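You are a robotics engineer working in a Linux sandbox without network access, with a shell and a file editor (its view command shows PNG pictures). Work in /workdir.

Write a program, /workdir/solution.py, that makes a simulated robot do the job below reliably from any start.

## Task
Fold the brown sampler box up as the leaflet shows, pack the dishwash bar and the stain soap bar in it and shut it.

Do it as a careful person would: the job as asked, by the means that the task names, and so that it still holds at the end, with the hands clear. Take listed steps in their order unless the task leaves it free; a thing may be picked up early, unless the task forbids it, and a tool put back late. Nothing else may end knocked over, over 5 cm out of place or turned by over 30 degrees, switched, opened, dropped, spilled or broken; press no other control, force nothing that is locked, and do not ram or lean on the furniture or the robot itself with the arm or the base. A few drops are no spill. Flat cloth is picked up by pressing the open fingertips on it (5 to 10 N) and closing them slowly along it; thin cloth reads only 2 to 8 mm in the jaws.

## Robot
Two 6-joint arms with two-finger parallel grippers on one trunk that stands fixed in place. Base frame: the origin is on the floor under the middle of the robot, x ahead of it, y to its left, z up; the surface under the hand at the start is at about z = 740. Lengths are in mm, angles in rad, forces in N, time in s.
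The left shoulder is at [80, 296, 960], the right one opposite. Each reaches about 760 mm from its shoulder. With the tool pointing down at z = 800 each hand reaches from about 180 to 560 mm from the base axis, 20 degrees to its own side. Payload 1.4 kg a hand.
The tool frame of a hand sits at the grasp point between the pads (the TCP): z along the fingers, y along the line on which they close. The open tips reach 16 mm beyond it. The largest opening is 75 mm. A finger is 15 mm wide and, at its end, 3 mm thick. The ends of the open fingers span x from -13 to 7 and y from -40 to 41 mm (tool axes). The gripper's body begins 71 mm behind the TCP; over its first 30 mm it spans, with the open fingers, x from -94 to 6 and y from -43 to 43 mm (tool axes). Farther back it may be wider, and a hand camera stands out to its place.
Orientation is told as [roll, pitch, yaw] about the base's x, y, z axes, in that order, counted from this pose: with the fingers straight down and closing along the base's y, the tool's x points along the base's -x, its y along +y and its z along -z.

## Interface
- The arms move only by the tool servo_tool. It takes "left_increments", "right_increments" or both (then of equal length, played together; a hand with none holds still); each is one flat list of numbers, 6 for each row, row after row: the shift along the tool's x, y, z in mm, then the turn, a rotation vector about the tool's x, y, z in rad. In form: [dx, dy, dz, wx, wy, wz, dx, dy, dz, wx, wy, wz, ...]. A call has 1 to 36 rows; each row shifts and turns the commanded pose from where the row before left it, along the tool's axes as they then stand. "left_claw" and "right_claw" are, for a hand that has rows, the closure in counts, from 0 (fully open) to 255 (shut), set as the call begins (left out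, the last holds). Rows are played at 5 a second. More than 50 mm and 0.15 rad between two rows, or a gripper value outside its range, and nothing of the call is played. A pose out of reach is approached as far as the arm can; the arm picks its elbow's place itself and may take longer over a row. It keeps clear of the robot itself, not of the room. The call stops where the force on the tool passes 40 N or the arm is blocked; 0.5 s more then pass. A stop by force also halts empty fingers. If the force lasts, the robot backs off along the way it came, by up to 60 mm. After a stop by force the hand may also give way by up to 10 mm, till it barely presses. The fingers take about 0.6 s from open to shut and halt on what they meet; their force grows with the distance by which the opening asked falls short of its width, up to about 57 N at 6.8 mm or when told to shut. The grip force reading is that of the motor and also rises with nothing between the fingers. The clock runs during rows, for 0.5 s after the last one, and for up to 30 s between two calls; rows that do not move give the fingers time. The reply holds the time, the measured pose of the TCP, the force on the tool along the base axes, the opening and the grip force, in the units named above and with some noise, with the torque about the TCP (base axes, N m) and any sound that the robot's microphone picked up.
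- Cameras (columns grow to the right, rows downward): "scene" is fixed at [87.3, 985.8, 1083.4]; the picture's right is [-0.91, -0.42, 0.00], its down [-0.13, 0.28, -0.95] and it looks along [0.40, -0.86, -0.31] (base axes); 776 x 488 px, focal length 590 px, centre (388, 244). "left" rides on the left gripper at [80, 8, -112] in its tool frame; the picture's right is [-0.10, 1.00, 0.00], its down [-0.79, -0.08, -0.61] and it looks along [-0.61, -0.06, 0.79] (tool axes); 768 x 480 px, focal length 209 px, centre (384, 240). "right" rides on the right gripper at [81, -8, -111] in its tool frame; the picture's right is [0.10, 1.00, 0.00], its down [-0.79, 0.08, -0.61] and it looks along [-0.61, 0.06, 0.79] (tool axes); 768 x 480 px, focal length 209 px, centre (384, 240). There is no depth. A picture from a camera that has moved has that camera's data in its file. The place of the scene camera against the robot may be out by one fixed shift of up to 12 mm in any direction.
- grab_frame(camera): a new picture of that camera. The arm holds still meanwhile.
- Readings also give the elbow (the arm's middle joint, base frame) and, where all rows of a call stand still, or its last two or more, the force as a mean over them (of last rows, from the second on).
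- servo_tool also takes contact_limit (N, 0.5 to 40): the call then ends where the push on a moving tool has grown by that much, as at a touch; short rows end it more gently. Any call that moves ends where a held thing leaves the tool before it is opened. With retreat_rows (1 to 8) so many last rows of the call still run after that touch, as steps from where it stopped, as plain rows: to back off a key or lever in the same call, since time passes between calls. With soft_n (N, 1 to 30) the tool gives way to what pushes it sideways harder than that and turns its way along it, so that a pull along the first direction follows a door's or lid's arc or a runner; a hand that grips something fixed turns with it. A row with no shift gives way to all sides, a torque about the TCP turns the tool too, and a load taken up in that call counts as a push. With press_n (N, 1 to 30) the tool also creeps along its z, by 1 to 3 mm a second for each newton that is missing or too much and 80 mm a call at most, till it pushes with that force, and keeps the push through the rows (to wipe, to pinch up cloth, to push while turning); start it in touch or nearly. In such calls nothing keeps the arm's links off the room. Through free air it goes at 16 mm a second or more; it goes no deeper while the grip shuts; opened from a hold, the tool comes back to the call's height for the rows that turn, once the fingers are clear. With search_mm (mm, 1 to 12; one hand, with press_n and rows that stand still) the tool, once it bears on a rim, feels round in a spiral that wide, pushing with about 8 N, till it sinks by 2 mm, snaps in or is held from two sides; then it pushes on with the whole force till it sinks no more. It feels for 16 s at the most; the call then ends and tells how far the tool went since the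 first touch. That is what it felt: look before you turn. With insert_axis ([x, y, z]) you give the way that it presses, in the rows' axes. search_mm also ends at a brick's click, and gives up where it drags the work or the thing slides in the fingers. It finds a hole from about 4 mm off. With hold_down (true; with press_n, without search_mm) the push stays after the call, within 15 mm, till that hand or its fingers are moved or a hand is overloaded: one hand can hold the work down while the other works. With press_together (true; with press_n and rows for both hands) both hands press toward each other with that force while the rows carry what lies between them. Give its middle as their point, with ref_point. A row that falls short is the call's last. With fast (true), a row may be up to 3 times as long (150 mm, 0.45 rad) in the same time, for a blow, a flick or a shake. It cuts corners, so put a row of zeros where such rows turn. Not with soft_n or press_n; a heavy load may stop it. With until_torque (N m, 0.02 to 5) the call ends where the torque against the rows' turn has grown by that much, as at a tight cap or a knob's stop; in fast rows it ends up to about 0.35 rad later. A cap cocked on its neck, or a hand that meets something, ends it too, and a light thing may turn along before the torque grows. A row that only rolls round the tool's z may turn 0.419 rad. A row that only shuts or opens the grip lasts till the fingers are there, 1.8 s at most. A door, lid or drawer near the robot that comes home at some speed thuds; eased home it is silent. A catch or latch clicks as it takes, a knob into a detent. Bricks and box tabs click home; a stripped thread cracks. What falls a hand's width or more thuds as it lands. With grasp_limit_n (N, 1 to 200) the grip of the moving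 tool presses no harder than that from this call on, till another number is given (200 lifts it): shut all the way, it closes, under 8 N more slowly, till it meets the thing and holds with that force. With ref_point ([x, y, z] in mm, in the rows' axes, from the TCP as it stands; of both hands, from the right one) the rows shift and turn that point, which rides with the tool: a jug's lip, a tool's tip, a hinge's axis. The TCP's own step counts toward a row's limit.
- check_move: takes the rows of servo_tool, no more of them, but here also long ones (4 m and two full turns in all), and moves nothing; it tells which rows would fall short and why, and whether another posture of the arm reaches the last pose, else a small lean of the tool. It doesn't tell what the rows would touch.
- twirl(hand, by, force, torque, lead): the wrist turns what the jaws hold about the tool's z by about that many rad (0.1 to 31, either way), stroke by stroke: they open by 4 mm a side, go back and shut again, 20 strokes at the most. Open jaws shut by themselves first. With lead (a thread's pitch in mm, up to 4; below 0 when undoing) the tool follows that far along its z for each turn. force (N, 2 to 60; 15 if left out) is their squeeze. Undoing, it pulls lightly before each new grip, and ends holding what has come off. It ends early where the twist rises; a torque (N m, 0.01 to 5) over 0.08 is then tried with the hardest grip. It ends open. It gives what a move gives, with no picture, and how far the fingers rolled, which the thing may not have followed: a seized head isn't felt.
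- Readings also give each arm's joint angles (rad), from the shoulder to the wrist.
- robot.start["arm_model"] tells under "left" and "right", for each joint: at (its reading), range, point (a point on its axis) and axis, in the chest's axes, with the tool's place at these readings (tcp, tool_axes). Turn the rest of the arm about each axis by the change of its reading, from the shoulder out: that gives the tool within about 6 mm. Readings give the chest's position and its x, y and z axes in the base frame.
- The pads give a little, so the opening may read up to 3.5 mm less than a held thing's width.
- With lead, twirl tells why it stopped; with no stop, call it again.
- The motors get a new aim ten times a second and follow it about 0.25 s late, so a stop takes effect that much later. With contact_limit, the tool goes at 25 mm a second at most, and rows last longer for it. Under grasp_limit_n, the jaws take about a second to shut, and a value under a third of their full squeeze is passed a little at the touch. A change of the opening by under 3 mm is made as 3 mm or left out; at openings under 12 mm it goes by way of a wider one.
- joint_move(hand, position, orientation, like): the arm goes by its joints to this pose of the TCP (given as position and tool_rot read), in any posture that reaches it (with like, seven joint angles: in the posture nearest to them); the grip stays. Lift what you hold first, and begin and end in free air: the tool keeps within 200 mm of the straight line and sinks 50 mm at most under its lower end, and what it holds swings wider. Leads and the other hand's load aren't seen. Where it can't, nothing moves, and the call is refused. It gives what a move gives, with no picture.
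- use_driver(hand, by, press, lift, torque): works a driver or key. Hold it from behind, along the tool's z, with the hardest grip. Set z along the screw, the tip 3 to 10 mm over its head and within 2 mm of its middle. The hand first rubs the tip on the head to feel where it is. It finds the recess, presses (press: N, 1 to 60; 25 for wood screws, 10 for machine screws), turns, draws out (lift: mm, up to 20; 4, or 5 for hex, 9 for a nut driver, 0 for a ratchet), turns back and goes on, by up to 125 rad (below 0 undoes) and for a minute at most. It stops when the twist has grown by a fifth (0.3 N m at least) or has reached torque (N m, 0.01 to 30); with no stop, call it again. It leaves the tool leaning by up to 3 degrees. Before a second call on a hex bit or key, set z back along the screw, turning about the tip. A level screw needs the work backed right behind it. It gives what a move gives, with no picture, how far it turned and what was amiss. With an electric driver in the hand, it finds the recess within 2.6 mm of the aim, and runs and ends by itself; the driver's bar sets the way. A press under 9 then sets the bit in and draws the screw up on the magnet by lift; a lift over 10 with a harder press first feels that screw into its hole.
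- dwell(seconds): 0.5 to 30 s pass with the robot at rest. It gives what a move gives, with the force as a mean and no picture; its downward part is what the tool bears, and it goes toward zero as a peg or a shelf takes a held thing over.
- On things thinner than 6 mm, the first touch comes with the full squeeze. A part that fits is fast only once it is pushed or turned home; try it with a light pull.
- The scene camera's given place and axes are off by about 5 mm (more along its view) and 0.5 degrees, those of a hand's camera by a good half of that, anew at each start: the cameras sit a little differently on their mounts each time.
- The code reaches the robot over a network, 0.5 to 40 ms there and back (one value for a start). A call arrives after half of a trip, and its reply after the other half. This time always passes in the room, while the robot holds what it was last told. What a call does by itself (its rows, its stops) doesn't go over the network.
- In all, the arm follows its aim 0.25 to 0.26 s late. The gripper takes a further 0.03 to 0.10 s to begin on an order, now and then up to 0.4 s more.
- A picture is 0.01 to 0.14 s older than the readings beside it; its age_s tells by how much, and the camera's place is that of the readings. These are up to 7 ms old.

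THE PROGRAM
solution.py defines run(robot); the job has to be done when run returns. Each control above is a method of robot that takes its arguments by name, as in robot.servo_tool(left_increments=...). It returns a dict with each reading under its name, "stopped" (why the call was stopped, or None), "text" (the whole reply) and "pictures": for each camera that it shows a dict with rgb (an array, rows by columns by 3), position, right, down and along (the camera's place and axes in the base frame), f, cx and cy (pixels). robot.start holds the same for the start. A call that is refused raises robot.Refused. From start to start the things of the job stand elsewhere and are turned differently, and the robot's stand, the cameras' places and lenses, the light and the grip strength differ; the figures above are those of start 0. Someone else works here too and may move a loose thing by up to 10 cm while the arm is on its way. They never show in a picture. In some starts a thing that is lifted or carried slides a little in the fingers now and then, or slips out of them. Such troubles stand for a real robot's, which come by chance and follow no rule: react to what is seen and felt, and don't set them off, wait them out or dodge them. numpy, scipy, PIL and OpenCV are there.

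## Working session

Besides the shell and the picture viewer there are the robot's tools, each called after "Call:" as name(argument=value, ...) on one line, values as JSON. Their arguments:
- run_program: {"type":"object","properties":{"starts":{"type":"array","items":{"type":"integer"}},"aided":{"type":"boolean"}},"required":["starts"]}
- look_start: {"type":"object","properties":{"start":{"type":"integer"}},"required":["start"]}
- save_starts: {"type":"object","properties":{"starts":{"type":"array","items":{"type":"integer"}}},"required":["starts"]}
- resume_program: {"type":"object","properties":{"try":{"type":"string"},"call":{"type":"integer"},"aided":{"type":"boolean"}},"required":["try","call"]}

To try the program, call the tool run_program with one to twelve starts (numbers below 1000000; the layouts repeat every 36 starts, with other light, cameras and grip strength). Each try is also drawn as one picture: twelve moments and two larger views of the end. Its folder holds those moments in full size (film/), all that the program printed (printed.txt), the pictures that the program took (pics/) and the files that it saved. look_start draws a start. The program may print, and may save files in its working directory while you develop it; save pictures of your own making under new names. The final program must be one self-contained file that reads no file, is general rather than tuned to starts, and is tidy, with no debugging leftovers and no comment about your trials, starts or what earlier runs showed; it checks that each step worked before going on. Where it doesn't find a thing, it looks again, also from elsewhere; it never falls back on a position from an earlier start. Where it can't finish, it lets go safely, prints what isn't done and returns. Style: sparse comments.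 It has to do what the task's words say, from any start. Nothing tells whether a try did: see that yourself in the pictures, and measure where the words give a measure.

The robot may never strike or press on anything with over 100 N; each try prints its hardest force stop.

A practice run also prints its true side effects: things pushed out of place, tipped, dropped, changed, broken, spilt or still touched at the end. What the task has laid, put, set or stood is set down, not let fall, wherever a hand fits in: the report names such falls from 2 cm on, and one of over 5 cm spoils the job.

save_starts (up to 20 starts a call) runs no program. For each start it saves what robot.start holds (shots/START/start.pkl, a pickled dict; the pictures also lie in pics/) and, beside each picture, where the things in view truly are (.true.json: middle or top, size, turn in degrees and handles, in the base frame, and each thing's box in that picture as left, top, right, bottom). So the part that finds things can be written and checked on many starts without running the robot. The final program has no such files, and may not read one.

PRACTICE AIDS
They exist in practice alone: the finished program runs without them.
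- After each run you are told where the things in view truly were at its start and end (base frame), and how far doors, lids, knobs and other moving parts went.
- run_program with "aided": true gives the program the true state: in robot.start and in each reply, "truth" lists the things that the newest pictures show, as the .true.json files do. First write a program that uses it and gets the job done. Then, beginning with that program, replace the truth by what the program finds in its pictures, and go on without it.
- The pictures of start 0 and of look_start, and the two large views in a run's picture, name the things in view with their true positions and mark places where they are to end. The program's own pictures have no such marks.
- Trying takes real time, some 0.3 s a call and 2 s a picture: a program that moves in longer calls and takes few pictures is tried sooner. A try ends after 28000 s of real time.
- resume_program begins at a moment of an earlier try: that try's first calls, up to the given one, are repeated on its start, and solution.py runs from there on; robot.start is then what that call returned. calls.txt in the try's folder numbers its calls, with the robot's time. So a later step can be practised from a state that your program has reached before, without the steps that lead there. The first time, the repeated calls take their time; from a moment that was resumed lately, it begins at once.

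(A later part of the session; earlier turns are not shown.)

```bash
cd /workdir; cat dev/ctl.py dev/ops.py dev/ops2.py dev/cal3.py
```

```text
from rob import *
KP=np.array([280,280,280,17,15,15.])
U,V,Z=np.eye(3)
def rot(ax,deg): return Rot.from_rotvec(np.radians(deg)*np.array(ax,float)).as_matrix()
def tip(side=0,w=0): return np.array([0,side*w/2,16.])
class Ctl(Cal):
    def __init__(s,robot,par,st0=None,resume=None):
        super().__init__(robot,par,st0)
        if resume:
            for k,c,r in pickle.load(open(f'/workdir/runs/{resume}/log.pkl','rb')):
                if k=='move' and r['time_s']<=robot.start['time_s']+.01: s.cmd=dict(c)
        s.goal={h:s.true(h) for h in H}; s.off={h:np.zeros(6) for h in H}
    def ik(s,h,T,q):
        o=s.par[h][:6]*.03; q,e=s.ch[h].ik(np.linalg.inv(s.base(h))@T,q+o,n=60)
        if e>1 and s.r['time_s']!=getattr(s,'ut',0): print('unreachable',h,T[:3,3],round(e,1),q); s.ut=s.r['time_s']
        return q-o
    def qc(s,h): return s.ch[h].ik(s.cmd[h],s.q(h))[0]
    def lag(s,h): return s.qc(h)-s.q(h)
    def lean(s,h,q,F,p=TIP):
        T,J,_=s.ch[h].fk(q,True); F=np.array(F,float)
        return J.T@np.r_[F,np.cross(T[:3,:3]@p,F)]/1000/KP
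    def force(s,h,p=TIP):
        T,J,_=s.ch[h].fk(s.q(h),True); w=np.linalg.solve(J.T,s.lag(h)*KP*1000)
        return np.r_[w[:3],(w[3:]-np.cross(T[:3,:3]@p,w[:3]))/1000]
    def plan(s,h,Ts,F=None,p=TIP,off=None,step=30,turn=.12,hold=0,n=0):
        if not isinstance(Ts,list): Ts=[Ts]
        path=[];A=s.goal[h]
        for T in Ts: path+=interp(A,T,step,turn,n); A=T
        q=s.q(h); qs=[]
        for T in path: q=s.ik(h,T,q); qs.append(q)
        o1=(np.zeros(6) if off is None else off)+(0 if F is None else s.lean(h,q,F,p))
        o0=s.qc(h)-s.ik(h,s.goal[h],s.q(h)); ch=s.ch[h]; out=[]; C=s.cmd[h]
            T=ch.fk(np.clip(q+o0+(o1-o0)*(k+1)/len(qs),ch.rng[:,0]+.003,ch.rng[:,1]-.003)); out+=interp(C,T,45,.14); C=T
        s.goal[h]=A; s.off[h]=o1
        return out+[C]*hold
    def mv(s,h,Ts,claw=None,grip=None,**k):
        r=s.play({h:s.plan(h,Ts,**k)},{} if claw is None else {h:claw},**({} if grip is None else {'grasp_limit_n':grip}))
        if r['stopped']:
            for g in H: s.goal[g]=s.true(g)
        return r
    def err(s,h,p=TIP): return app(s.goal[h],p)-app(s.true(h),p)
    def settle(s,h,n=2,tol=.8):
        for _ in range(n):
            if np.linalg.norm(s.err(h))<tol and np.linalg.norm(diff(s.goal[h],s.true(h))[3:])<.008: break
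            s.mv(h,s.goal[h],off=s.lag(h))
    def here(s,h): s.goal[h]=s.true(h)
    def box(s):
        th=things(s.r)['']; return se3(np.r_[th['centre'][:2],738,0,0,np.radians(th['yaw']+.2)])
    def rep(s,tag,h):
        B=s.box(); print(f"{tag:8s} {h[0]} t{s.r['time_s']:.0f} tip",app(np.linalg.inv(B)@s.true(h),TIP),np.round(s.r[h+'_force']).astype(int),f"w{s.r[h+'_gripper_width']} g{s.r[h+'_grip_force']:.0f}",angs(s.r),s.r.get('sound') or '')
    def mark(s,tag): print('MARK',tag,s.r['time_s'])
from ctl import *
def up(T,d): return pose(T[:3,3]+[0,0,d],T[:3,:3])
def press(R,h,T,N,claw=255):
    R.mv(h,[up(T,70),up(T,8)],claw=claw); R.settle(h,1); R.mv(h,up(T,-2),step=5); R.here(h); R.mv(h,R.goal[h],F=[0,0,-N],n=2)
def leave(R,h,d=90):
    R.here(h); R.mv(h,[R.goal[h],up(R.goal[h],d)])
def drag(R,h,p,d,turn=0):
    T=R.box()@at(p,rpy(0,0,-.3)); press(R,h,T,6)
    T=pose(T[:3,3]+d,rot(Z,turn)@T[:3,:3]); R.mv(h,T,F=[0,0,-6],step=12); R.mv(h,T,off=R.lag(h),n=2); leave(R,h)
def wrap(main,resume=None):
    def run(robot):
        quiet()
        R=Ctl(robot,pickle.load(open('/workdir/dev/par13.pkl','rb')),pickle.load(open('/workdir/shots/13/start.pkl','rb')),resume)
        try: main(R)
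        finally: R.save()
    return run
def counts(w): return int(round(255*(1-w/75)))
def pinch(R,h,name,hinge,out,x,L,deg=34,N=19,F=13,Hh=2,bias=30):
    B=R.box(); ax=np.cross(out,Z); M0=aim(-Z,x); s=-np.sign(M0[:,1]@out); t0=-2.3; O=B[:3,:3]@out
    an=lambda:things(R.r)[name]['now']
    u0=69-L*np.cos(np.radians(an()))
    P=lambda u,z,d,w:B@at(hinge-out*u+Z*z,rot(ax,d)@M0,tip(s,w))
    R.mv(h,[P(u0,55,t0,75),P(u0,11+L*np.sin(np.radians(an())),t0,75)],claw=0); R.settle(h)
    R.mv(h,P(u0,1,t0,75),step=6); R.here(h)
    R.mv(h,R.goal[h],F=-Z*N,p=tip(s,bias),n=2)
    R.mv(h,R.goal[h],off=R.off[h],hold=4,claw=255,grip=F)
    def rep():
        w=R.r[h+'_gripper_width']; L=np.linalg.inv(R.box())@R.true(h); a=app(L,tip(s,w))
        return f" | r{np.degrees(np.arcsin(L[:3,2]@out)):.0f} a{an():.0f} w{w:.0f} g{R.r[h+'_grip_force']:.0f} f{R.r[h+'_force'][2]:.0f},{R.r[h+'_force']@O:.0f} in{(a-hinge)@out:.0f}"
    txt=rep(); w=R.r[h+'_gripper_width']; G=R.true(h); c=app(G,tip(s,w+6)); A=B[:3,:3]@ax; R.here(h)
    Q=lambda d:pose(c,np.eye(3))@pose([0,0,0],rot(A,d))@pose(-c,np.eye(3))@G
    R.mv(h,Q(8),F=-Z*N-O*Hh,p=tip(s,w),n=2)
    R.mv(h,[Q(d) for d in np.linspace(8,deg,5)[1:]],F=-Z*N-O*Hh*2,p=tip(s,w),turn=.14); txt+=rep()
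    R.mv(h,up(Q(deg*.6),4),F=-Z*1); R.mv(h,up(Q(deg*.5),10),claw=0,n=2); R.mv(h,P(u0,60,0,75)); print(name,txt,f'set {an():.1f}',R.box()[:2,3]-B[:2,3])
    return an()
def push(R,h,hinge,out,M,name,L=58.5,last=146,under=10,N=13):
    B=R.box(); ax=np.cross(out,Z); s=np.sign(M[:,1]@out); a0=things(R.r)[name]['now']; O=B[:3,:3]@out; p0=tip(s,75)+[7,0,0]
    def P(d,dl=0,dz=0):
        t=np.radians(d); c=np.interp(d,[a0,60,90],[min(18,L*np.sin(np.radians(a0))-2),17,16]); k=np.interp(d,[60,100],[under,0])
        p=out*(L*np.cos(t)+1.5*np.sin(t)-c*np.tan(np.radians(k)))+Z*(L*np.sin(t)-c) if d<=90 else rot(ax,d)@(out*(L-16)-Z*1.5)
        return B@at(hinge+1.5*Z+p-out*dl+Z*dz,rot(ax,-k)@M,p0)
    R.mv(h,[P(a0,-10,55),P(a0,-10,2)],claw=0); R.settle(h)
    R.mv(h,P(a0),F=-O*6,p=p0,n=3); R.rep('touch',h)
    for ds,f in (([(a0+50)/2,50],(6,0)),([65,85],(6,0)),([105,125],(6,4))):
        R.mv(h,[P(d) for d in ds],n=2,F=-O*f[0]-Z*f[1],p=p0); R.rep(f'push{ds[-1]}',h)
    R.mv(h,P(last),n=3,F=-O*3-Z*8,p=p0); R.rep('last',h)
    return lambda:(R.mv(h,[P(d) for d in (130,110,90)]+[P(90,-18),P(90,-18,45)]),R.rep('off',h))
def hold(R,h,sv,v,N=22,u=0):
    press(R,h,R.box()@at([u,v,3],rot(U,-35*sv)@aim(-Z,sv*V),TIP+[6,0,0]),N); R.rep('hold',h)
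def ear(R,h,su,sv,tilt=22,w=12):
    B=R.box(); M=rot(U,-tilt*sv)@aim(-Z,sv*V); s=-np.sign(M[:,1]@U*su); hg=np.array([su*86.5,sv*78.2,0]); zt=26
    pts=np.array([[x,s*(37.5+y),16-d] for d,xs,t in ((0,(7,-8),3),(35,(7,-32),11)) for x in xs for y in (0,t)])@M.T
    p0=tip(s,75); rel=pts-M@p0
    def P(e,gap=0,dz=0,r=44):
        t=np.radians(e); d=sv*V*np.cos(t)-su*U*np.sin(t); n=su*U*np.cos(t)+sv*V*np.sin(t)
        k=rel@n; wt=np.exp(-(k-k.min())/2); c=wt@rel/wt.sum()
        return B@at(hg+d*(r-c@d)+n*(1.5+gap-k.min())+Z*(zt+dz),M,p0)
    R.mv(h,[P(-10,12,60),P(-10,12)],claw=0); R.settle(h,1)
    for es in ((0,20,40),(60,80,100),(120,140)):
        R.mv(h,[P(e,-4) for e in es],n=2); R.rep(f'ear{es[-1]}',h)
    C=B@at(hg-sv*V*33-su*U*3+Z*zt,M,tip())
    R.mv(h,C,claw=counts(w),grip=200,n=4,hold=1); R.rep('squeeze',h)
    R.mv(h,[P(140),P(115),P(90,8),P(90,8,60)],claw=0,n=2); R.rep('off',h)
from ctl import *
from ops import up,press,leave,drag,wrap,counts
LONG=dict(sideR='right side',sideL='left side',bearR='right back ear',bearL='left back ear',fearR='right front ear',fearL='left front ear',front='front wall',top='wall top',inner='inner wall',back='back wall',lid='lid',wingR='right lid wing',wingL='left lid wing',flap='lid flap')
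rad=np.radians
def ang(R,n): return things(R.r)[LONG[n]]['now']
def about(c,A,d): return pose(c,np.eye(3))@pose([0,0,0],rot(A,d))@pose(-np.array(c),np.eye(3))
class Flap:
    def __init__(s,name,hinge,out,L): s.name=name; s.hinge=np.array([*hinge,0.]); s.out=np.array(out,float); s.L=L; s.ax=np.cross(s.out,Z)
    def tool(s,B,sg,x,z,d,w,outer=True,lean=0):
        """pose with a finger's tip x outside the hinge, z over the table, rolled by d"""
        M=rot(s.out,lean)@aim(-Z,sg*s.ax); side=np.sign(M[:,1]@s.out)*(1 if outer else -1)
        return B@at(s.hinge+s.out*x+Z*z,rot(s.ax,d)@M,tip(side,w))
FL=dict(sideR=Flap('sideR',(86.5,10),U,58.5),sideL=Flap('sideL',(-86.5,10),-U,58.5),inner=Flap('inner',(-35,-146.4),-V,57),flap=Flap('flap',(0,292.6),V,50),wingR=Flap('wingR',(82,232),U,51.3),wingL=Flap('wingL',(-82,232),-U,51.3))
def pinch(R,h,f,sg,deg=34,N=19,F=13,Hh=2,bias=30):
    B=R.box(); O=B[:3,:3]@f.out; a0=ang(R,f.name); t0=-2.3; u0=69-f.L*np.cos(rad(a0))
    P=lambda z,d=t0:f.tool(B,sg,-u0,z,d,75,False); s=-np.sign(P(0)[:3,1]@O)
    R.mv(h,[P(55),P(11+f.L*np.sin(rad(a0)))],claw=0); R.settle(h)
    R.mv(h,P(1),step=6); R.here(h)
    R.mv(h,R.goal[h],F=-Z*N,p=tip(s,bias),n=2)
    R.mv(h,R.goal[h],off=R.off[h],hold=4,claw=255,grip=F)
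    w=R.r[h+'_gripper_width']; G=R.true(h); c=app(G,tip(s,w+6)); A=B[:3,:3]@f.ax; R.here(h)
    Q=lambda d:about(c,A,d)@G
    R.mv(h,Q(8),F=-Z*N-O*Hh,p=tip(s,w),n=2)
    R.mv(h,[Q(d) for d in np.linspace(8,deg,5)[1:]],F=-Z*N-O*Hh*2,p=tip(s,w),turn=.14); a=ang(R,f.name)
    R.mv(h,up(Q(deg*.6),4),F=-Z*1); R.mv(h,up(Q(deg*.5),10),claw=0,n=2); R.mv(h,P(45,0))
    print(f'pinch {f.name} {a0:.0f}>{a:.0f} set {ang(R,f.name):.1f}',R.box()[:2,3]-B[:2,3])
    return ang(R,f.name)
def grab(R,h,f,sg,k=15,mode=0,z0=2.5,lean=0):
    B=R.box(); s=rad(ang(R,f.name)); e=f.L*np.array([np.cos(s),np.sin(s)])+[0,1.5]; K=rad(k); z0=max(z0,e[1]-30)
    w=min(75,(e[1]-z0)/(np.tan(K)+np.tan(s))/np.cos(K)+24); x0=e[0]-(e[1]-z0)*np.tan(K)
    P=lambda x,z,w:f.tool(B,sg,x,z,-k,w,lean=lean)
    R.mv(h,[P(e[0]+7,e[1]+30,w),P(e[0]+7,z0+6,w)],claw=counts(w),grip=200); R.settle(h)
    R.mv(h,[P(e[0]+5,z0,w),P(x0-2,z0,w)],n=2); R.settle(h,1); R.rep('under',h)
    r=max(20,f.L-(e[1]-z0)/np.cos(K)-4); a=np.pi/2-K; end=r*np.array([np.cos(a),np.sin(a)])
    if mode==0:
        R.mv(h,P(x0-2,z0,w*.5),claw=255,n=2,hold=2); R.rep('bite',h)
    if mode==2:
        R.mv(h,R.goal[h],claw=255,off=R.off[h],hold=2); R.rep('bite',h)
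    R.mv(h,P(*end,3),n=5,claw=255,hold=1); R.rep('risen',h)
    return B,r
def bend(R,h,f,sg,B,r,a):
    T=R.goal[h]; a0=90+np.degrees(np.arcsin(T[:3,2]@B[:3,:3]@f.out))
    R.mv(h,[f.tool(B,sg,r*np.cos(rad(t)),1.5+r*np.sin(rad(t)),t-90,0) for t in np.linspace(a0,a,int(abs(a-a0)/7)+2)[1:]]); R.rep('bent',h)
def mock(**k):
    from mock import Sim
    global REAL; REAL=False
    S=Sim(**k); R=Ctl(S,{h:np.zeros(18) for h in H})
    def box():
        B=S.body('base'); return pose([*B[:2,3],740],rot(Z,np.degrees(np.arctan2(B[1,0],B[0,0]))))
    R.box=box; return S,R

def _one(a):
    import io,contextlib
    o=io.StringIO()
    with contextlib.redirect_stdout(o): r=_fn(*a)
    return str(r)+('!' if 'STOP' in o.getvalue() else '')+('u' if 'unreach' in o.getvalue() or 'SHORT' in o.getvalue() else '')
def monte(fn,cases,seeds=4):
    import multiprocessing as mp
    global _fn; _fn=fn
    with mp.Pool(2) as p:
        res=p.map(_one,[(sd,*c) for c in cases for sd in range(1,seeds+1)],1)
    for i,c in enumerate(cases): print(c,' | '.join(res[i*seeds:(i+1)*seeds]))
def frame(x,y,yaw): return pose([x,y,738 if REAL else 740],rot(Z,yaw))
REAL=True
def carry(R,h,B0,B1,dz=3):
    L=np.linalg.inv(B0)@R.goal[h]; R.mv(h,[up(R.goal[h],dz),up(B1@L,dz),B1@L],step=20); return B1
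def release(R,h,w=40):
    R.mv(h,R.goal[h],claw=counts(w),n=2); T=R.goal[h]; R.mv(h,pose(T[:3,3]-T[:3,2]*50,T[:3,:3]))
def hold(R,h,sv,v,N=20,u=0,tilt=35,w=75):
    T=R.box()@at([u,v,3],rot(U,-tilt*sv)@aim(-Z,sv*V),np.array([7,0,16.]))
    R.mv(h,[up(T,90),up(T,8)],claw=counts(w),grip=200); R.settle(h,1); R.mv(h,up(T,-2),step=5); R.here(h); R.mv(h,R.goal[h],F=[0,0,-N],n=2); R.rep('hold',h)
def ear(R,h,su,sv,tilt=38,r=47,w=56,last=155,lead=5,e1=105,z0=12,z1=34):
    M=rot(U,-tilt*sv)@aim(-Z,sv*V); s=np.sign(M[:,1]@U*su); n_=('bear' if sv>0 else 'fear')+'LR'[su>0]
    def P(f,e,w,z,gap=-lead,r=r):
        rel=np.array([[x,f*y,-k] for k,xs,t in ((0,(7,-8),3),(30,(7,-32),11.5)) for x in xs for y in (0,t)])@M.T
        t=rad(e); d=sv*V*np.cos(t)-su*U*np.sin(t); n=su*U*np.cos(t)+sv*V*np.sin(t)
        k=rel@n; wt=np.exp(-(k-k.min())/3); c=wt@rel/wt.sum()
        return B@at(hg+d*(r-c@d)+n*(1.5+gap-k.min())+Z*z,M,tip(f,w))
    hg=np.array([su*87.5,sv*78.2,0])
    B=R.box(); e0=ang(R,n_)
    if e0<40:
        R.mv(h,[P(s,e0,w,80,12,30),P(s,e0,w,z0,12,30)],claw=counts(w),grip=200); R.settle(h,1)
        es=np.linspace(e0+15,e1,7); R.mv(h,[P(s,e,w,z) for e,z in zip(es,np.linspace(z0,z1,7))],n=1); R.rep('ear1',h)
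        R.mv(h,[P(s,75,w,z1),P(s,50,w,z1,6),P(s,50,w,80,6)],n=2); R.rep('off',h)
        B=R.box(); e0=ang(R,n_)
    R.mv(h,[P(-s,e0,w,80,10),P(-s,e0,w,z0,10)],claw=counts(w),grip=200); R.settle(h,1)
    R.mv(h,[P(-s,e,w,z) for e,z in zip(np.linspace(e0+10,last,7),np.linspace(z0,z1-4,7))],n=1); R.rep('ear2',h)
    C=B@at(hg-sv*V*34-su*U*1.5+Z*(z1-4),M,tip())
    R.mv(h,[C],claw=255,grip=25,n=3,hold=2); R.rep('squeeze',h); a=ang(R,n_)
    R.mv(h,[P(-s,e,w,z1,g) for e,g in ((140,0),(115,0),(90,6))]+[P(-s,90,w,80,6)],claw=counts(w),n=2); R.rep('off',h)
    return f'{a:.0f}>{ang(R,n_):.0f}'
def clamp(R,h,su,sv,v=48,z=30,tilt=35):
    a=rad(ang(R,'side'+'LR'[su>0])); B=R.box()
    T=B@at([su*(86.5+40*np.cos(a)),sv*v,z],rot(U,-tilt*sv)@aim(-Z,sv*V),tip())
    R.mv(h,[up(T,65),up(T,0)],claw=counts(40),grip=200); R.settle(h,1); R.mv(h,T,off=R.off[h],claw=255,hold=2); R.rep('clamp',h); return B
def unclamp(R,h):
    R.here(h); R.mv(h,R.goal[h],claw=counts(40),n=2); R.mv(h,up(R.goal[h],75))
def curl(phi,psi,c,off=1.5):
    a=rad([phi,phi+psi/2,phi+psi]); p=np.array([58.2,6.7,c])
    return np.array([0,-81.5-p@np.cos(a)-off*np.sin(a[2]),1.5+p@np.sin(a)-off*np.cos(a[2])])
def shot(R):
    if not REAL: R.robot.snap()
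LIM=np.array([.022,.028,.024,.18,.16,.05])
def firm(R,h,Ts,**k):
    for T in Ts:
        lag=R.lag(h); R.mv(h,T,off=lag/max(1,(abs(lag)/LIM).max()),**k)
def rollover(R,h,t0=58,r=50,c=40,lead=3,zs=18,u=-20,mid=(95,115,135,155)):
    M=aim(-Z,-U); s=-np.sign(M[:,1]@V)
    P=lambda v,z,t,w:B@at([u,v-81.5,z],rot(U,t)@M,tip(s,w))
    arc=lambda a,r,d=1.5:(-r*np.cos(rad(a))-d*np.sin(rad(a)),1.5+r*np.sin(rad(a))-d*np.cos(rad(a)))
    for k in range(2):
        B=R.box(); phi=ang(R,'front')
        e=curl(phi,ang(R,'top')+ang(R,'inner'),61); v0=min(e[1]+81.5,-60*np.cos(rad(phi)))-10
        if phi>18: break
        R.mv(h,[P(v0,80,35,0),P(v0,14,35,0)],claw=255,grip=200); R.settle(h,1)
        firm(R,h,[[P(-62,14,35,0),P(*arc(25,60),35,0)],[P(*arc(a,60),35,0) for a in (40,55,68)]],n=2); R.rep('lift',h)
        R.mv(h,[P(*arc(45,66),35,0),P(v0,50,35,0)]); R.rep('lifted',h)
    v,z=arc(phi,50,9); z=max(z,5)
    R.mv(h,[P(v0-8,70,45,75),P(v0-8,z,45,75)],claw=0,grip=200); R.settle(h,1); shot(R)
    W=[P(*arc(a,rr),t,75) for a,rr,t in zip(np.linspace(phi+8,90+lead,6),np.linspace(46,r,6),np.linspace(48,t0,6))]
    firm(R,h,[[P(v,z,45,75)]+W[:2],W[2:4],W[4:],W[-1]],n=1); R.rep('upright',h); shot(R)
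    for psi in mid:
        b=rad(180-psi)/2; w=2*c*np.sin(b)+7*np.cos(b)
        firm(R,h,[P(-1.5,min(r,61-c*(psi-40)/100),np.degrees(b),w)],claw=counts(w),n=3); R.rep(f'v{psi}',h); shot(R)
    R.mv(h,P(-1.5,zs,0,9),claw=255,n=3,hold=2); R.rep('squeeze',h); shot(R)
    R.here(h); R.mv(h,R.goal[h],claw=counts(40),n=2); R.mv(h,up(R.goal[h],70)); R.rep('off',h); shot(R)
    return ' '.join(f'{ang(R,n):.0f}' for n in ('front','top','inner'))
def bear(R,h,F):
    R.here(h); R.mv(h,R.goal[h],F=R.box()[:3,:3]@np.array(F,float),n=2); R.rep('bear',h)
PARK=dict(left=lambda:at([300,290,900],aim(-Z,V)),right=lambda:at([300,-220,900],aim(-Z,-V)))
def park(R,h):
    R.here(h); T=R.goal[h]; R.mv(h,[up(T,max(0,880-T[2,3])),PARK[h]()],step=45)
def crease(R,h,f,sg,a,B1=None,dwell=3,need=16,deg=34):
    for k in range(4):
        if ang(R,f.name)>need: break
        pinch(R,h,f,sg,deg=deg)
    B,r=grab(R,h,f,sg,k=8)
    if B1 is not None: B=carry(R,h,B,B1)
    bend(R,h,f,sg,B,r,a); R.robot.dwell(seconds=dwell); bend(R,h,f,sg,B,r,88); release(R,h); R.rep('creased',h)
def ears(R,su,B1):
    B=clamp(R,'left',su,1); carry(R,'left',B,B1); R.settle('left'); bear(R,'left',[0,0,-8]); ear(R,'right',su,-1)
    clamp(R,'right',su,-1); bear(R,'right',[0,0,-8]); unclamp(R,'left'); ear(R,'left',su,1); unclamp(R,'right')
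import sys; sys.path.insert(0,'dev')
from rob import *
from scipy.optimize import least_squares
_,st,data=pickle.load(open('dev/cal.pkl','rb'))
np.set_printoptions(precision=2)
def grav(ch,q):
    T,J,P=ch.fk(q,True); A=J[3:].T
    pts=[(P[1]+P[2])/2,(P[2]+P[3])/2,P[4],(P[5]+T[:3,3])/2*0+P[5]*.6+T[:3,3]*.4]; ms=[1.4,1.0,.8,.8]; first=[1,2,3,5]
    return np.array([sum(np.cross(p-P[i],[0,0,-9.81e-3*m])@A[i] for p,m,f in zip(pts,ms,first) if f>=i) for i in range(6)])
for h in H:
    ch=Chain(st,h); D=data[h]; G=[grav(ch,d[0]) for d in D]
    for use in ('omb',):
        def res(x,raw=False):
            out=[]
            for (q,qc,M,X,Ct,n),g in zip(D,G):
                dq=x[:6]*.03
                if 'g' in use: dq=dq+x[18:24]*.005*g
                if 'l' in use: dq=dq+x[24:30]*.005*np.tanh((qc-q)/.003)
                if 's' in use: dq=dq+x[30:36]*.02*(q-ch.at)
                T=ch.fk(q+dq)@np.linalg.inv(ch.fk(q))@M
                if 'b' in use: c=ch.pt[0]; T=pose(c,np.eye(3))@se3(x[12:18]*[4,4,4,.01,.01,.01])@pose(-c,np.eye(3))@T
                Xm=X@se3(x[6:12]*[3,3,3,.006,.006,.006]) if 'm' in use else X
                d=diff(Ct@np.linalg.inv(Xm),T); out.append(np.r_[d[:3],np.degrees(d[3:])*3])
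            return np.array(out) if raw else np.r_[np.ravel(out),x*.5]
        s=least_squares(res,np.zeros(36),loss='soft_l1'); r=res(s.x,True)
        print(h,use,'rms',np.sqrt((r**2).mean(0))/[1,1,1,3,3,3],'off',np.degrees(s.x[:6]*.03))
    print('mount',s.x[6:12]*[3,3,3,.34,.34,.34],'base',s.x[12:18]*[4,4,4,.57,.57,.57],'\ng',s.x[18:24]*.29,'l',s.x[24:30]*.29,'s',s.x[30:36]*.02)
    globals().setdefault('par',{})[h]=s.x
pickle.dump(par,open('dev/par13.pkl','wb'))
```

```bash
cd /workdir; cat dev/ops3.py dev/ops4.py
```

```text
from ops2 import *
def pin(R,h,v,N=8,u=0):
    T=R.box()@at([u,v,3],aim(-Z,np.sign(v)*V),tip())
    R.mv(h,[up(T,100),up(T,8)],claw=0,grip=200,step=45); R.settle(h,1); R.mv(h,up(T,-2),step=5); R.here(h); R.mv(h,R.goal[h],F=[0,0,-N],n=2); R.rep('pin',h)
def ear(R,h,su,sv,tilt=38,r=47,w=56,last=140,lead=1,e1=100,z0=14,z1=30,dwell=3):
    M=rot(U,-tilt*sv)@aim(-Z,sv*V); s=np.sign(M[:,1]@U*su); n_=('bear' if sv>0 else 'fear')+'LR'[su>0]
    def P(f,e,w,z,gap=-lead,r=r):
        rel=np.array([[x,f*y,-k] for k,xs,t in ((0,(7,-8),3),(30,(7,-32),11.5)) for x in xs for y in (0,t)])@M.T
        t=rad(e); d=sv*V*np.cos(t)-su*U*np.sin(t); n=su*U*np.cos(t)+sv*V*np.sin(t)
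        k=rel@n; wt=np.exp(-(k-k.min())/3); c=wt@rel/wt.sum()
        return B@at(hg+d*(r-c@d)+n*(1.5+gap-k.min())+Z*z,M,tip(f,w))
    hg=np.array([su*87.5,sv*78.2,0])
    B=R.box(); e0=ang(R,n_)
    if e0<40:
        R.mv(h,[P(s,e0,w,80,12,30),P(s,e0,w,z0,12,30)],claw=counts(w),grip=200); R.settle(h,1)
        es=np.linspace(e0+15,e1,7); R.mv(h,[P(s,e,w,z) for e,z in zip(es,np.linspace(z0,z1,7))],n=1); R.rep('ear1',h)
        R.mv(h,[P(s,75,w,z1),P(s,50,w,z1,6),P(s,50,w,80,6)],n=2); R.rep('off',h)
        B=R.box(); e0=ang(R,n_)
    R.mv(h,[P(-s,e0,w,80,10),P(-s,e0,w,z0,10)],claw=counts(w),grip=200); R.settle(h,1)
    R.mv(h,[P(-s,e,w,z) for e,z in zip(np.linspace(e0+10,last,7),np.linspace(z0,z1,7))],n=1); R.rep('ear2',h)
    C=B@at(hg-sv*V*36-su*U*2.5+Z*z1,M,tip())
    R.mv(h,[C],claw=255,n=2,hold=dwell); R.rep('squeeze',h); a=ang(R,n_)
    R.mv(h,[P(-s,e,w,z1,g) for e,g in ((140,0),(115,0),(90,8))]+[P(-s,90,w,80,8)],claw=counts(w),n=2); R.rep('off',h)
    return f'{a:.0f}>{ang(R,n_):.0f}'
def shift(R,h,B1,N=8):
    B=R.box(); R.here(h); T=B1@np.linalg.inv(B)@R.goal[h]; R.mv(h,T,F=[0,0,-N],step=12); R.mv(h,T,off=R.lag(h),n=1); R.rep('shift',h)
def allears(R,x=(350,365),y=50):
    for hh,h,sv,v in (('right','left',1,-170),('left','right',-1,190)):
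        pin(R,hh,v)
        for su,xc in zip((1,-1),x):
            shift(R,hh,frame(xc,y,0)); ear(R,h,su,sv)
        leave(R,hh)
def chain(phi,tau,psi,c):
    a=rad([phi,phi+tau,phi+tau+psi]); p=np.array([58.2,6.7,c])
    return np.array([0,-81.5-p@np.cos(a),1.5+p@np.sin(a)])
def front(R,h='right',hh='left',B1=None,a=122,u=-10):
    f=FL['inner']
    for k in range(6):
        if ang(R,f.name)>15: break
        pinch(R,h,f,1,deg=30)
    B,r=grab(R,h,f,1,k=15); B=carry(R,h,B,B1); bend(R,h,f,1,B,r,a); R.robot.dwell(seconds=3); bend(R,h,f,1,B,r,80)
    hold(R,hh,1,25,N=12); B=R.box(); M=aim(-Z,-U)
    P=lambda phi,psi:B@at(chain(phi,0,psi,r)+U*f.hinge[0],rot(-U,phi+psi-90)@M,tip())
    R.mv(h,[P(p,s) for p,s in zip(np.linspace(8,62,7),np.linspace(76,48,7))],hold=3); R.rep('lift',h)
    R.mv(h,[P(p,55) for p in (52,43,33)]); release(R,h,30); R.rep('lifted',h); shot(R)
def rollover(R,h,t0=55,r=48,c=40,lead=1,zs=22,u=-20,mid=(90,112,135,155)):
    M=aim(-Z,-U); s=-np.sign(M[:,1]@V); B=R.box(); phi=ang(R,'front')
    P=lambda v,z,t,w:B@at([u,v-81.5,z],rot(U,t)@M,tip(s,w))
    arc=lambda a,r,d=1.5:(-r*np.cos(rad(a))-d*np.sin(rad(a)),1.5+r*np.sin(rad(a))-d*np.cos(rad(a)))
    e=chain(phi,ang(R,'top'),ang(R,'inner'),61); v0=min(e[1]+81.5,-65*np.cos(rad(phi)))-10
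    v,z=arc(phi,50,9); z=max(z,8)
    R.mv(h,[P(v0-8,70,45,75),P(v0-8,z,45,75)],claw=0,grip=200); R.settle(h,1); shot(R)
    W=[P(*arc(a,rr),t,75) for a,rr,t in zip(np.linspace(phi+8,90+lead,6),np.linspace(46,r,6),np.linspace(48,t0,6))]
    R.mv(h,[P(v,z,45,75)]+W,n=1); R.settle(h,1); R.rep('upright',h); shot(R)
    for psi in mid:
        b=rad(180-psi)/2; w=2*c*np.sin(b)+5*np.cos(b)
        R.mv(h,P(-.5,min(r,66-c*(psi-35)/110),np.degrees(b),w),claw=counts(w),n=3,off=R.off[h]); R.rep(f'v{psi}',h); shot(R)
    R.mv(h,P(-1.5,zs,0,9),claw=255,n=3,hold=2); R.rep('squeeze',h); shot(R)
    R.here(h); R.mv(h,R.goal[h],claw=counts(40),n=2); R.mv(h,up(R.goal[h],70)); R.rep('off',h); shot(R)
    return ' '.join(f'{ang(R,n):.0f}' for n in ('front','top','inner'))
def overbend(R,h,f,sg,B,r,a,a1=125,r1=42,w=34,dwell=3):
    bend(R,h,f,sg,B,r,a1)
    P=lambda t,r,d,w:f.tool(B,sg,r*np.cos(rad(t))+1.5*np.sin(rad(t)),1.5+r*np.sin(rad(t))-1.5*np.cos(rad(t)),d,w)
    R.mv(h,P(a1,r,a1-90,w),claw=counts(w),n=2)
    W=[P(*x,w) for x in zip(np.linspace(a1,a,7),np.linspace(r,r1,7),np.linspace(a1-90,12,7))]
    R.mv(h,W[1:]); R.settle(h,1); R.rep('flat',h); shot(R); R.robot.dwell(seconds=dwell)
    R.mv(h,[P(t,r1,min(12,t-90),w) for t in np.linspace(a,88,7)[1:]]); R.mv(h,up(R.goal[h],50)); R.rep('off',h)
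def nudge(R,h,f,sg,a):
    B=R.box(); a0=ang(R,f.name); w=40
    P=lambda t,z:f.tool(B,sg,48*np.cos(rad(t))+(w/2 if t==a0 else 1.5 if t>a0 else w-1.5),z,0,w)
    R.mv(h,[P(a0,80),P(a0,45)],claw=counts(w)); R.mv(h,P(a,45),step=6,hold=2); R.rep('nudge',h); R.mv(h,P(a0,45),step=6); R.mv(h,P(a0,80)); R.rep('nudged',h)
def pin(R,h,v,N=16,u=0,w=60):
    T=R.box()@at([u,v,3],aim(-Z,-U),tip())
    R.mv(h,[up(T,100),up(T,8)],claw=counts(w),grip=200,step=45); R.settle(h,1); R.mv(h,up(T,-2),step=5); R.here(h); R.mv(h,R.goal[h],F=[0,0,-N],n=2); R.rep('pin',h)
def overbend(R,h,f,sg,a,r=44,w=36,dwell=5,d=-3):
    B=R.box()
    P=lambda t,r=r:f.tool(B,sg,r*np.cos(rad(t))+1.5*np.sin(rad(t)),1.5+r*np.sin(rad(t))-1.5*np.cos(rad(t)),d,w)
    R.mv(h,P(90),claw=counts(w),n=2)
    R.mv(h,[P(t) for t in np.linspace(90,150,6)[1:]]); R.rep('150',h)
    R.mv(h,[P(t) for t in np.linspace(150,a,4)[1:]]); R.settle(h,2); R.rep('flat',h); shot(R); R.r=R.robot.dwell(seconds=dwell); R.rep('dwelt',h)
    R.mv(h,[P(t) for t in np.linspace(a,85,8)[1:]]); R.mv(h,up(R.goal[h],45)); R.rep('off',h)
def clamp(R,h,su,sv,v=38,z=38,tilt=40):
    a=rad(ang(R,'side'+'LR'[su>0])); B=R.box()
    T=B@at([su*(86.5+45*np.cos(a)),sv*v,z],rot(U,-tilt*sv)@aim(-Z,sv*V),tip())
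    R.mv(h,[up(T,55),up(T,0)],claw=counts(34),grip=200); R.settle(h,1); R.mv(h,T,off=R.off[h],claw=255,hold=2); R.rep('clamp',h)
    return B@pose([su*45*np.cos(a),0,0],np.eye(3))
def unclamp(R,h,su):
    R.here(h); T=R.goal[h]; O=R.box()[:3,0]*su; mvd=lambda d,z:pose(T[:3,3]-O*d+Z*z,T[:3,:3])
    R.mv(h,[mvd(13,0),mvd(19,0)],claw=counts(30),n=2); R.mv(h,[mvd(8,0),mvd(8,60)]); R.rep('unclamp',h)
def ears(R,su,B1):
    B=clamp(R,'right',su,-1); carry(R,'right',B,B1); R.settle('right'); bear(R,'right',[0,0,-6]); ear(R,'left',su,1)
    clamp(R,'left',su,1); bear(R,'left',[0,0,-6]); unclamp(R,'right',su); ear(R,'right',su,-1); unclamp(R,'left',su)
def front(R,h='right',hh='left',B1=None,top=80,ps=15):
    f=FL['inner']
    for k in range(6):
        if ang(R,f.name)>14: break
        pinch(R,h,f,1,deg=30)
    B,r=grab(R,h,f,1,k=15); B=carry(R,h,B,B1); R.settle(h,1)
    hold(R,hh,1,25,N=14); B=R.box(); M=aim(-Z,-U)
    P=lambda phi,psi:B@at(chain(phi,0,psi,r)+U*f.hinge[0],rot(-U,phi+psi-90)@M,tip())
    R.mv(h,[P(p,s) for p,s in zip(np.linspace(8,top,8),np.linspace(70,ps,8))],hold=3); R.rep('lift',h)
    R.mv(h,[P(p,s) for p,s in ((68,22),(56,30),(44,36))]); release(R,h,30); R.rep('lifted',h); shot(R)
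def rollover(R,h,t0=42,c=38,u=-15,t1=6):
    M=aim(-Z,-U); s=np.sign(M[:,1]@V); B=R.box(); phi,tau,psi=(ang(R,n) for n in ('front','top','inner')); w=(c+2)/np.cos(rad(t0))
    def P(phi,tau,psi,t=t0,w=w,gap=0):
        a=rad(phi+tau+psi); n=np.array([0,-np.sin(a),-np.cos(a)])
        return B@at(chain(phi,tau,psi,c)+U*u+n*(1.5+gap),rot(U,t)@M,tip(s,w+2))
    T=P(phi,tau,psi,gap=18); R.mv(h,[up(T,50),T],claw=counts(w),grip=200); R.settle(h,1); shot(R)
    R.mv(h,[P(p,tau,q) for p,q in zip(np.linspace(phi,91,6),np.linspace(psi,psi+12,6))]); R.rep('upright',h); shot(R)
    R.mv(h,[P(91,tau,q) for q in np.linspace(psi+12,90,5)[1:]]); R.settle(h,1); R.rep('over',h); shot(R)
    for tau,psi,t in ((5,108,34),(25,110,24),(55,100,14)):
        e=chain(90,tau,psi,c); a=rad(90+tau+psi); w=(e[1]-1.5*np.sin(a)+83)/np.cos(rad(t))-1
        R.mv(h,P(90.5,tau,psi,t,w),claw=counts(w),n=3,off=R.off[h]); R.rep(f'v{tau+psi}',h); shot(R)
    R.mv(h,B@at([u,-78,22],rot(U,t1)@M,tip()),claw=255,n=3,hold=2); R.rep('squeeze',h); shot(R)
    R.here(h); R.mv(h,R.goal[h],claw=counts(36),n=2); R.mv(h,up(R.goal[h],70)); R.rep('off',h); shot(R)
    return ' '.join(f'{ang(R,n):.0f}' for n in ('front','top','inner'))
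from ops3 import *
def hold(R,h,v=25,u=-35,N=14,tilt=20):
    T=R.box()@at([u,v,3],rot(U,-tilt)@aim(-Z,-U),tip())
    R.mv(h,[up(T,90),up(T,8)],claw=255,grip=200); R.settle(h,1); R.mv(h,up(T,-2),step=5); R.here(h); R.mv(h,R.goal[h],F=[0,0,-N],n=2); R.rep('hold',h)
def unhold(R,h):
    R.here(h); T=R.goal[h]; R.mv(h,[T]+[pose(T[:3,3]+d,T[:3,:3]) for d in ([0,15,75],[0,120,110])])
def lift(R,h,r,top=80,ps=15):
    B=R.box(); M=aim(-Z,-U); f=FL['inner']
    P=lambda phi,psi:B@at(chain(phi,0,psi,r)+U*f.hinge[0],rot(-U,phi+psi-90)@M,tip())
    R.mv(h,[P(p,s) for p,s in zip(np.linspace(8,top,8),np.linspace(70,ps,8))],hold=3); R.rep('lift',h)
    R.mv(h,[P(p,s) for p,s in ((68,22),(56,30),(44,36))]); release(R,h,30); R.rep('lifted',h); shot(R)
def rollover(R,h,t0=42,c=38,u=-52,t1=2):
    M=aim(-Z,-U); s=np.sign(M[:,1]@V); B=R.box(); phi,tau,psi=(ang(R,n) for n in ('front','top','inner')); w=(c+2)/np.cos(rad(t0))
    def P(phi,tau,psi,t=t0,w=w,gap=0):
        a=rad(phi+tau+psi); n=np.array([0,-np.sin(a),-np.cos(a)])
        return B@at(chain(phi,tau,psi,c)+U*u+n*(1.5+gap),rot(U,t)@M,tip(s,w+2))
    def rep(t):
        R.rep(t,h); L=np.linalg.inv(R.box())@R.true(h); print('   ',np.array([ang(R,n) for n in ('front','top','inner')]),'corner',app(L,np.array([-94,0,-71.])),[l for l in R.r['text'].split('\n') if 'click' in l or 'sound' in l])
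    T=P(phi,tau,psi,gap=18); R.mv(h,[up(T,50),T],claw=counts(w),grip=200); R.settle(h,1); shot(R)
    R.mv(h,[P(p,tau,q) for p,q in zip(np.linspace(phi,91,6),np.linspace(psi,psi+12,6))]); R.rep('upright',h); shot(R)
    R.mv(h,[P(91,tau,q) for q in np.linspace(psi+12,90,5)[1:]]); R.settle(h,1); R.rep('over',h); shot(R)
    for tau,psi,t in ((5,108,34),(12,122,24),(25,130,14)):
        e=chain(90,tau,psi,c); a=rad(90+tau+psi); w=(e[1]-1.5*np.sin(a)+83)/np.cos(rad(t))-1
        R.mv(h,P(90.5,tau,psi,t,w),claw=counts(w),n=3,off=R.off[h]); R.rep(f'v{tau+psi}',h); shot(R)
    Q=lambda v,z,th,t=0:B@at([u,v,z],rot(U,t)@rot(V,th)@M,np.array([-8,0,16.]))
    R.mv(h,Q(-74,13,8,3),claw=counts(20),n=4); R.settle(h,1); rep('deep')
    R.mv(h,Q(-78.5,12,8),claw=255,n=3,hold=2); rep('squeeze'); shot(R)
    R.mv(h,Q(-78.5,12,13),F=[0,0,-5],claw=255,grip=8,n=3); rep('ease')
    for th in (16,19,22,25):
        R.mv(h,Q(-78.5,12,th),F=[0,0,-10],n=2); rep(f'th{th}')
    shot(R)
    R.mv(h,R.goal[h],off=R.off[h],claw=counts(14),grip=200,n=2); rep('loose')
    R.here(h); R.mv(h,R.goal[h],claw=counts(30),n=2); R.mv(h,up(R.goal[h],70)); rep('off'); shot(R)
def wall(R,h='right',u=0,z=35,tilt=0):
    B=R.box(); T=B@at([u,-78.2,z],rot(U,tilt)@aim(-Z,-U),tip())
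    R.mv(h,[up(T,50),T],claw=counts(36),grip=200); R.settle(h,1); R.mv(h,T,off=R.off[h],claw=255,hold=2); R.rep('wall',h); return B
def letgo(R,h,w=36,d=60):
    R.here(h); R.mv(h,R.goal[h],claw=counts(w),grip=200,n=2); R.mv(h,up(R.goal[h],d))
def flatten(R,h,f,sg,a=174,r=40,w=36,dwell=3,d=-3):
    B=R.box()
    P=lambda t,r=r:f.tool(B,sg,r*np.cos(rad(t))+1.5*np.sin(rad(t)),1.5+r*np.sin(rad(t))-1.5*np.cos(rad(t)),d,w)
    R.mv(h,P(90),claw=counts(w),n=2)
    R.mv(h,[P(t) for t in np.linspace(90,a,9)[1:]]); R.mv(h,P(a),F=[0,0,-7],n=1); R.rep('flat',h); shot(R); R.r=R.robot.dwell(seconds=dwell)
    R.mv(h,[P(t) for t in np.linspace(a,80,8)[1:]]); R.mv(h,up(R.goal[h],45)); R.rep('off',h)
def wing(R,h,n,sg):
    f=FL[n]
    for k in range(4):
        if ang(R,n)>15: break
        pinch(R,h,f,sg)
    B,r=grab(R,h,f,sg,k=8); bend(R,h,f,sg,B,r,90); flatten(R,h,f,sg)
def bar(R,name,u,h='right'):
    b=things(R.r)[name]; c=np.r_[b['centre'][:2],R.box()[2,3]+3]; a=rad(b['yaw']); d=np.array([np.cos(a),np.sin(a),0]); d*=np.sign(d@(c-[60,-300,c[2]]))
    T=at(c,rot(np.cross(d,Z),12)@aim(-Z,-d),tip()); R.mv(h,[up(R.goal[h],max(0,860-R.goal[h][2,3])),up(T,90),up(T,22)],claw=0,grip=200); R.settle(h,1); R.mv(h,T,off=R.off[h]); R.mv(h,T,off=R.off[h],claw=255,grip=25,hold=4); R.rep('bar',h)
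    G=R.box()@at([u,0,7],rot(U,12)@aim(-Z,-V),tip())
    R.mv(h,[up(T,100),up(G,100),up(G,12)]); R.settle(h,1); R.mv(h,up(G,-2),step=6); R.mv(h,R.goal[h],claw=counts(59),grip=200,n=3); R.rep('put',h); R.mv(h,up(G,100))
    print(things(R.r)[name]['centre']); shot(R)
def lidpt(back,lid,s,off=0):
    a=rad(back); b=rad(back+lid); return np.array([0,81.5+58*np.cos(a)+s*np.cos(b)+off*np.sin(b),1.5+58*np.sin(a)+s*np.sin(b)-off*np.cos(b)])
def wall(R,h='right',u=0,z=35,tilt=0,g=30):
    B=R.box(); T=B@at([u,-78.2,z],rot(U,tilt)@aim(-Z,-U),tip())
    R.mv(h,[up(T,50),T],claw=counts(36),grip=200); R.settle(h,1); R.mv(h,T,off=R.off[h],claw=255,grip=g,hold=4); R.rep('wall',h); return np.linalg.inv(B)@T
def pusher(B,back,lid,s,tilt,u=0,off=4): return B@at(lidpt(back,lid,s,off)+U*u,rot(U,-tilt)@aim(-Z,-U),tip())
def backup(R,G,B,p=20,s=175):
    R.mv('right',B@about([0,-83,-2],U,p)@G); R.rep('pitched','right'); shot(R); h='left'
    P=lambda b,s=s:pusher(B,b,0,s,np.interp(b,[40,90],[42,32]))
    R.mv(h,[up(P(12,220),110),P(12,220),P(10)],claw=255,grip=200); shot(R)
    R.mv(h,P(22)); R.mv('right',B@G,F=[0,0,-5]); shot(R)
    R.mv(h,[P(b) for b in np.linspace(28,94,9)],hold=5); R.rep('back',h); shot(R)
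    R.mv(h,[P(b) for b in np.linspace(85,15,7)]+[P(15,215),up(P(15,215),110)]); R.rep('rest',h); shot(R)
def scoop(R,h,f,sg,B,k=20,z0=3,push=2,d1=27):
    K=rad(k); hz=z0+75*np.sin(K)-4; d0=(hz-z0)/np.cos(K); c=np.array([0,81.5,1.5])
    def P(s,d,w,x=0): s=rad(s); return f.tool(B,sg,f.L*np.cos(s)-d*np.sin(K)+x+1.5*np.sin(s),max(z0,f.L*np.sin(s)-d*np.cos(K)),-k,w)
    T=P(0,0,75,8); q=app(np.linalg.inv(B)@T,tip())
    R.mv(h,[pose(T[:3,3]+B[:3,:3]@(app(about(c,U,b),q)-q),T[:3,:3]) for b in (48,32,16,3)],claw=0,grip=200); R.settle(h,1); shot(R)
    R.mv(h,[T,P(0,d0,75,-push)],n=2); R.settle(h,1); R.rep('edge',h); shot(R)
    for s,d in ((12,d0),(24,d0),(38,d0*.6+d1*.4),(54,d1)):
        g=rad(90-k-s); w=d*np.tan(g)+3/np.cos(g); R.mv(h,P(s,d,w,-push),claw=counts(w),n=2); R.rep(f's{s}',h)
    shot(R); R.mv(h,P(90-k,d1,3),claw=255,n=2,hold=1); R.rep('bite',h); return f.L-d1
def wing(R,h,n,sg,B,k):
    f=FL[n]; r=scoop(R,h,f,sg,B,k); bend(R,h,f,sg,B,r,90); flatten(R,h,f,sg)
def flap(R,h,B,a=135):
    f=FL['flap']; r=scoop(R,h,f,-1,B,25); bend(R,h,f,-1,B,r,a); R.robot.dwell(seconds=5); bend(R,h,f,-1,B,r,90); shot(R)
    P=lambda b,fl:B@at(lidpt(b,0,153.1)+r*np.array([0,np.cos(rad(b+fl)),np.sin(rad(b+fl))]),rot(U,b+fl-90)@aim(-Z,-U),tip())
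    R.mv(h,[P(b,80-b/4) for b in np.linspace(5,32,4)]); release(R,h); R.rep('rest',h); shot(R)
def over(R,h,f,sg,B,bs=(42,28,14)):
    T=f.tool(B,sg,f.L-69,12,0,75,False); q=app(np.linalg.inv(B)@T,tip()); c=np.array([0,81.5,1.5])
    R.mv(h,[pose(T[:3,3]+B[:3,:3]@(app(about(c,U,b),q)-q),T[:3,:3]) for b in bs],claw=0,grip=200)
def wing(R,h,n,sg,k=10):
    f=FL[n]; over(R,h,f,sg,R.box())
    for i in range(4):
        if ang(R,n)>15: break
        pinch(R,h,f,sg)
    B,r=grab(R,h,f,sg,k=k); bend(R,h,f,sg,B,r,90); flatten(R,h,f,sg)
def flap(R,h,a=135):
    f=FL['flap']; over(R,h,f,-1,R.box())
    for i in range(4):
        if ang(R,'flap')>15: break
        pinch(R,h,f,-1)
    B,r=grab(R,h,f,-1,k=15); bend(R,h,f,-1,B,r,a); R.robot.dwell(seconds=5); bend(R,h,f,-1,B,r,90); shot(R)
    P=lambda b,fl:B@at(lidpt(b,0,153.1)+r*np.array([0,np.cos(rad(b+fl)),np.sin(rad(b+fl))]),rot(U,b+fl-90)@aim(-Z,-U),tip())
    R.mv(h,[P(b,80-b/4) for b in np.linspace(5,32,4)]); release(R,h); R.rep('rest',h); shot(R)
def flatten(R,h,f,sg,B,a0=128,a=175,w=37,dwell=3):
    def P(t,dmax=a0-90):
        r=np.interp(t,[a0,a],[37,42]); z=1.5+r*np.sin(rad(t))-1.5*np.cos(rad(t))
        return f.tool(B,sg,r*np.cos(rad(t))+1.5*np.sin(rad(t)),z,min(dmax,np.degrees(np.arcsin(np.clip((z-5)/w,0,1)))),w)
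    R.mv(h,P(a0),claw=counts(w),n=3); shot(R)
    R.mv(h,[P(t) for t in np.linspace(a0,a,9)[1:]]); R.mv(h,P(a),F=[0,0,-7],n=1); R.rep('flat',h); shot(R); R.r=R.robot.dwell(seconds=dwell)
    R.mv(h,[P(t,5) for t in np.linspace(a,80,8)[1:]]); R.mv(h,up(R.goal[h],130)); R.rep('off',h)
def wing(R,h,n,sg,k=8):
    f=FL[n]; over(R,h,f,sg,R.box())
    for i in range(4):
        if ang(R,n)>15: break
        pinch(R,h,f,sg)
    B,r=grab(R,h,f,sg,k=k); bend(R,h,f,sg,B,r,128); flatten(R,h,f,sg,B)
def shut(R,h='left',g='right',s=120,ug=-25,ul=30):
    B=R.box(); P=lambda b,l,s,t:pusher(B,b,l,s,t,ul)
    R.mv(h,[up(P(10,0,185,48),130),P(10,0,185,48),P(10,0,s+5,48)],claw=255,grip=200); shot(R)
    R.mv(h,[P(b,0,s+5,np.interp(b,[40,90],[48,30])) for b in np.linspace(18,91,8)]); R.rep('back',h); shot(R)
    R.mv(h,[P(91,l,np.interp(l,[0,60],[s+5,s-10]),np.interp(l,[0,60],[30,20])) for l in (10,20,28,36,44,52,60)]); R.rep('lid60',h); shot(R)
    B=R.box(); Q=lambda v,z:B@at([ug,v,z],rot(U,35)@aim(-Z,-U),tip()+[0,3*np.sign(aim(-Z,-U)[1,1]),0])
    R.mv(g,[up(Q(-125,70),70),Q(-125,70),Q(-100,68)],claw=255,grip=200); R.settle(g,1)
    R.mv(h,P(91,68,s-15,20)); R.settle(h,1); R.rep('lid68',h); shot(R)
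    R.mv(g,Q(-69,72),step=8); R.rep('tuck',g); shot(R)
    R.mv(h,P(91,76,s-15,20),step=5); R.rep('lid76',h); shot(R)
    R.mv(g,[Q(-100,72),up(Q(-130,72),70)]); R.rep('away',g)
    R.mv(h,[P(90,l,s-15,20) for l in (83,90)],F=[0,0,-8],hold=3); R.rep('shut',h); print(R.r['text'].split('heard')[1:]); shot(R)
    leave(R,h); R.r=R.robot.dwell(seconds=5); R.rep('end',h); print({n:round(ang(R,n)) for n in LONG}); shot(R)
```

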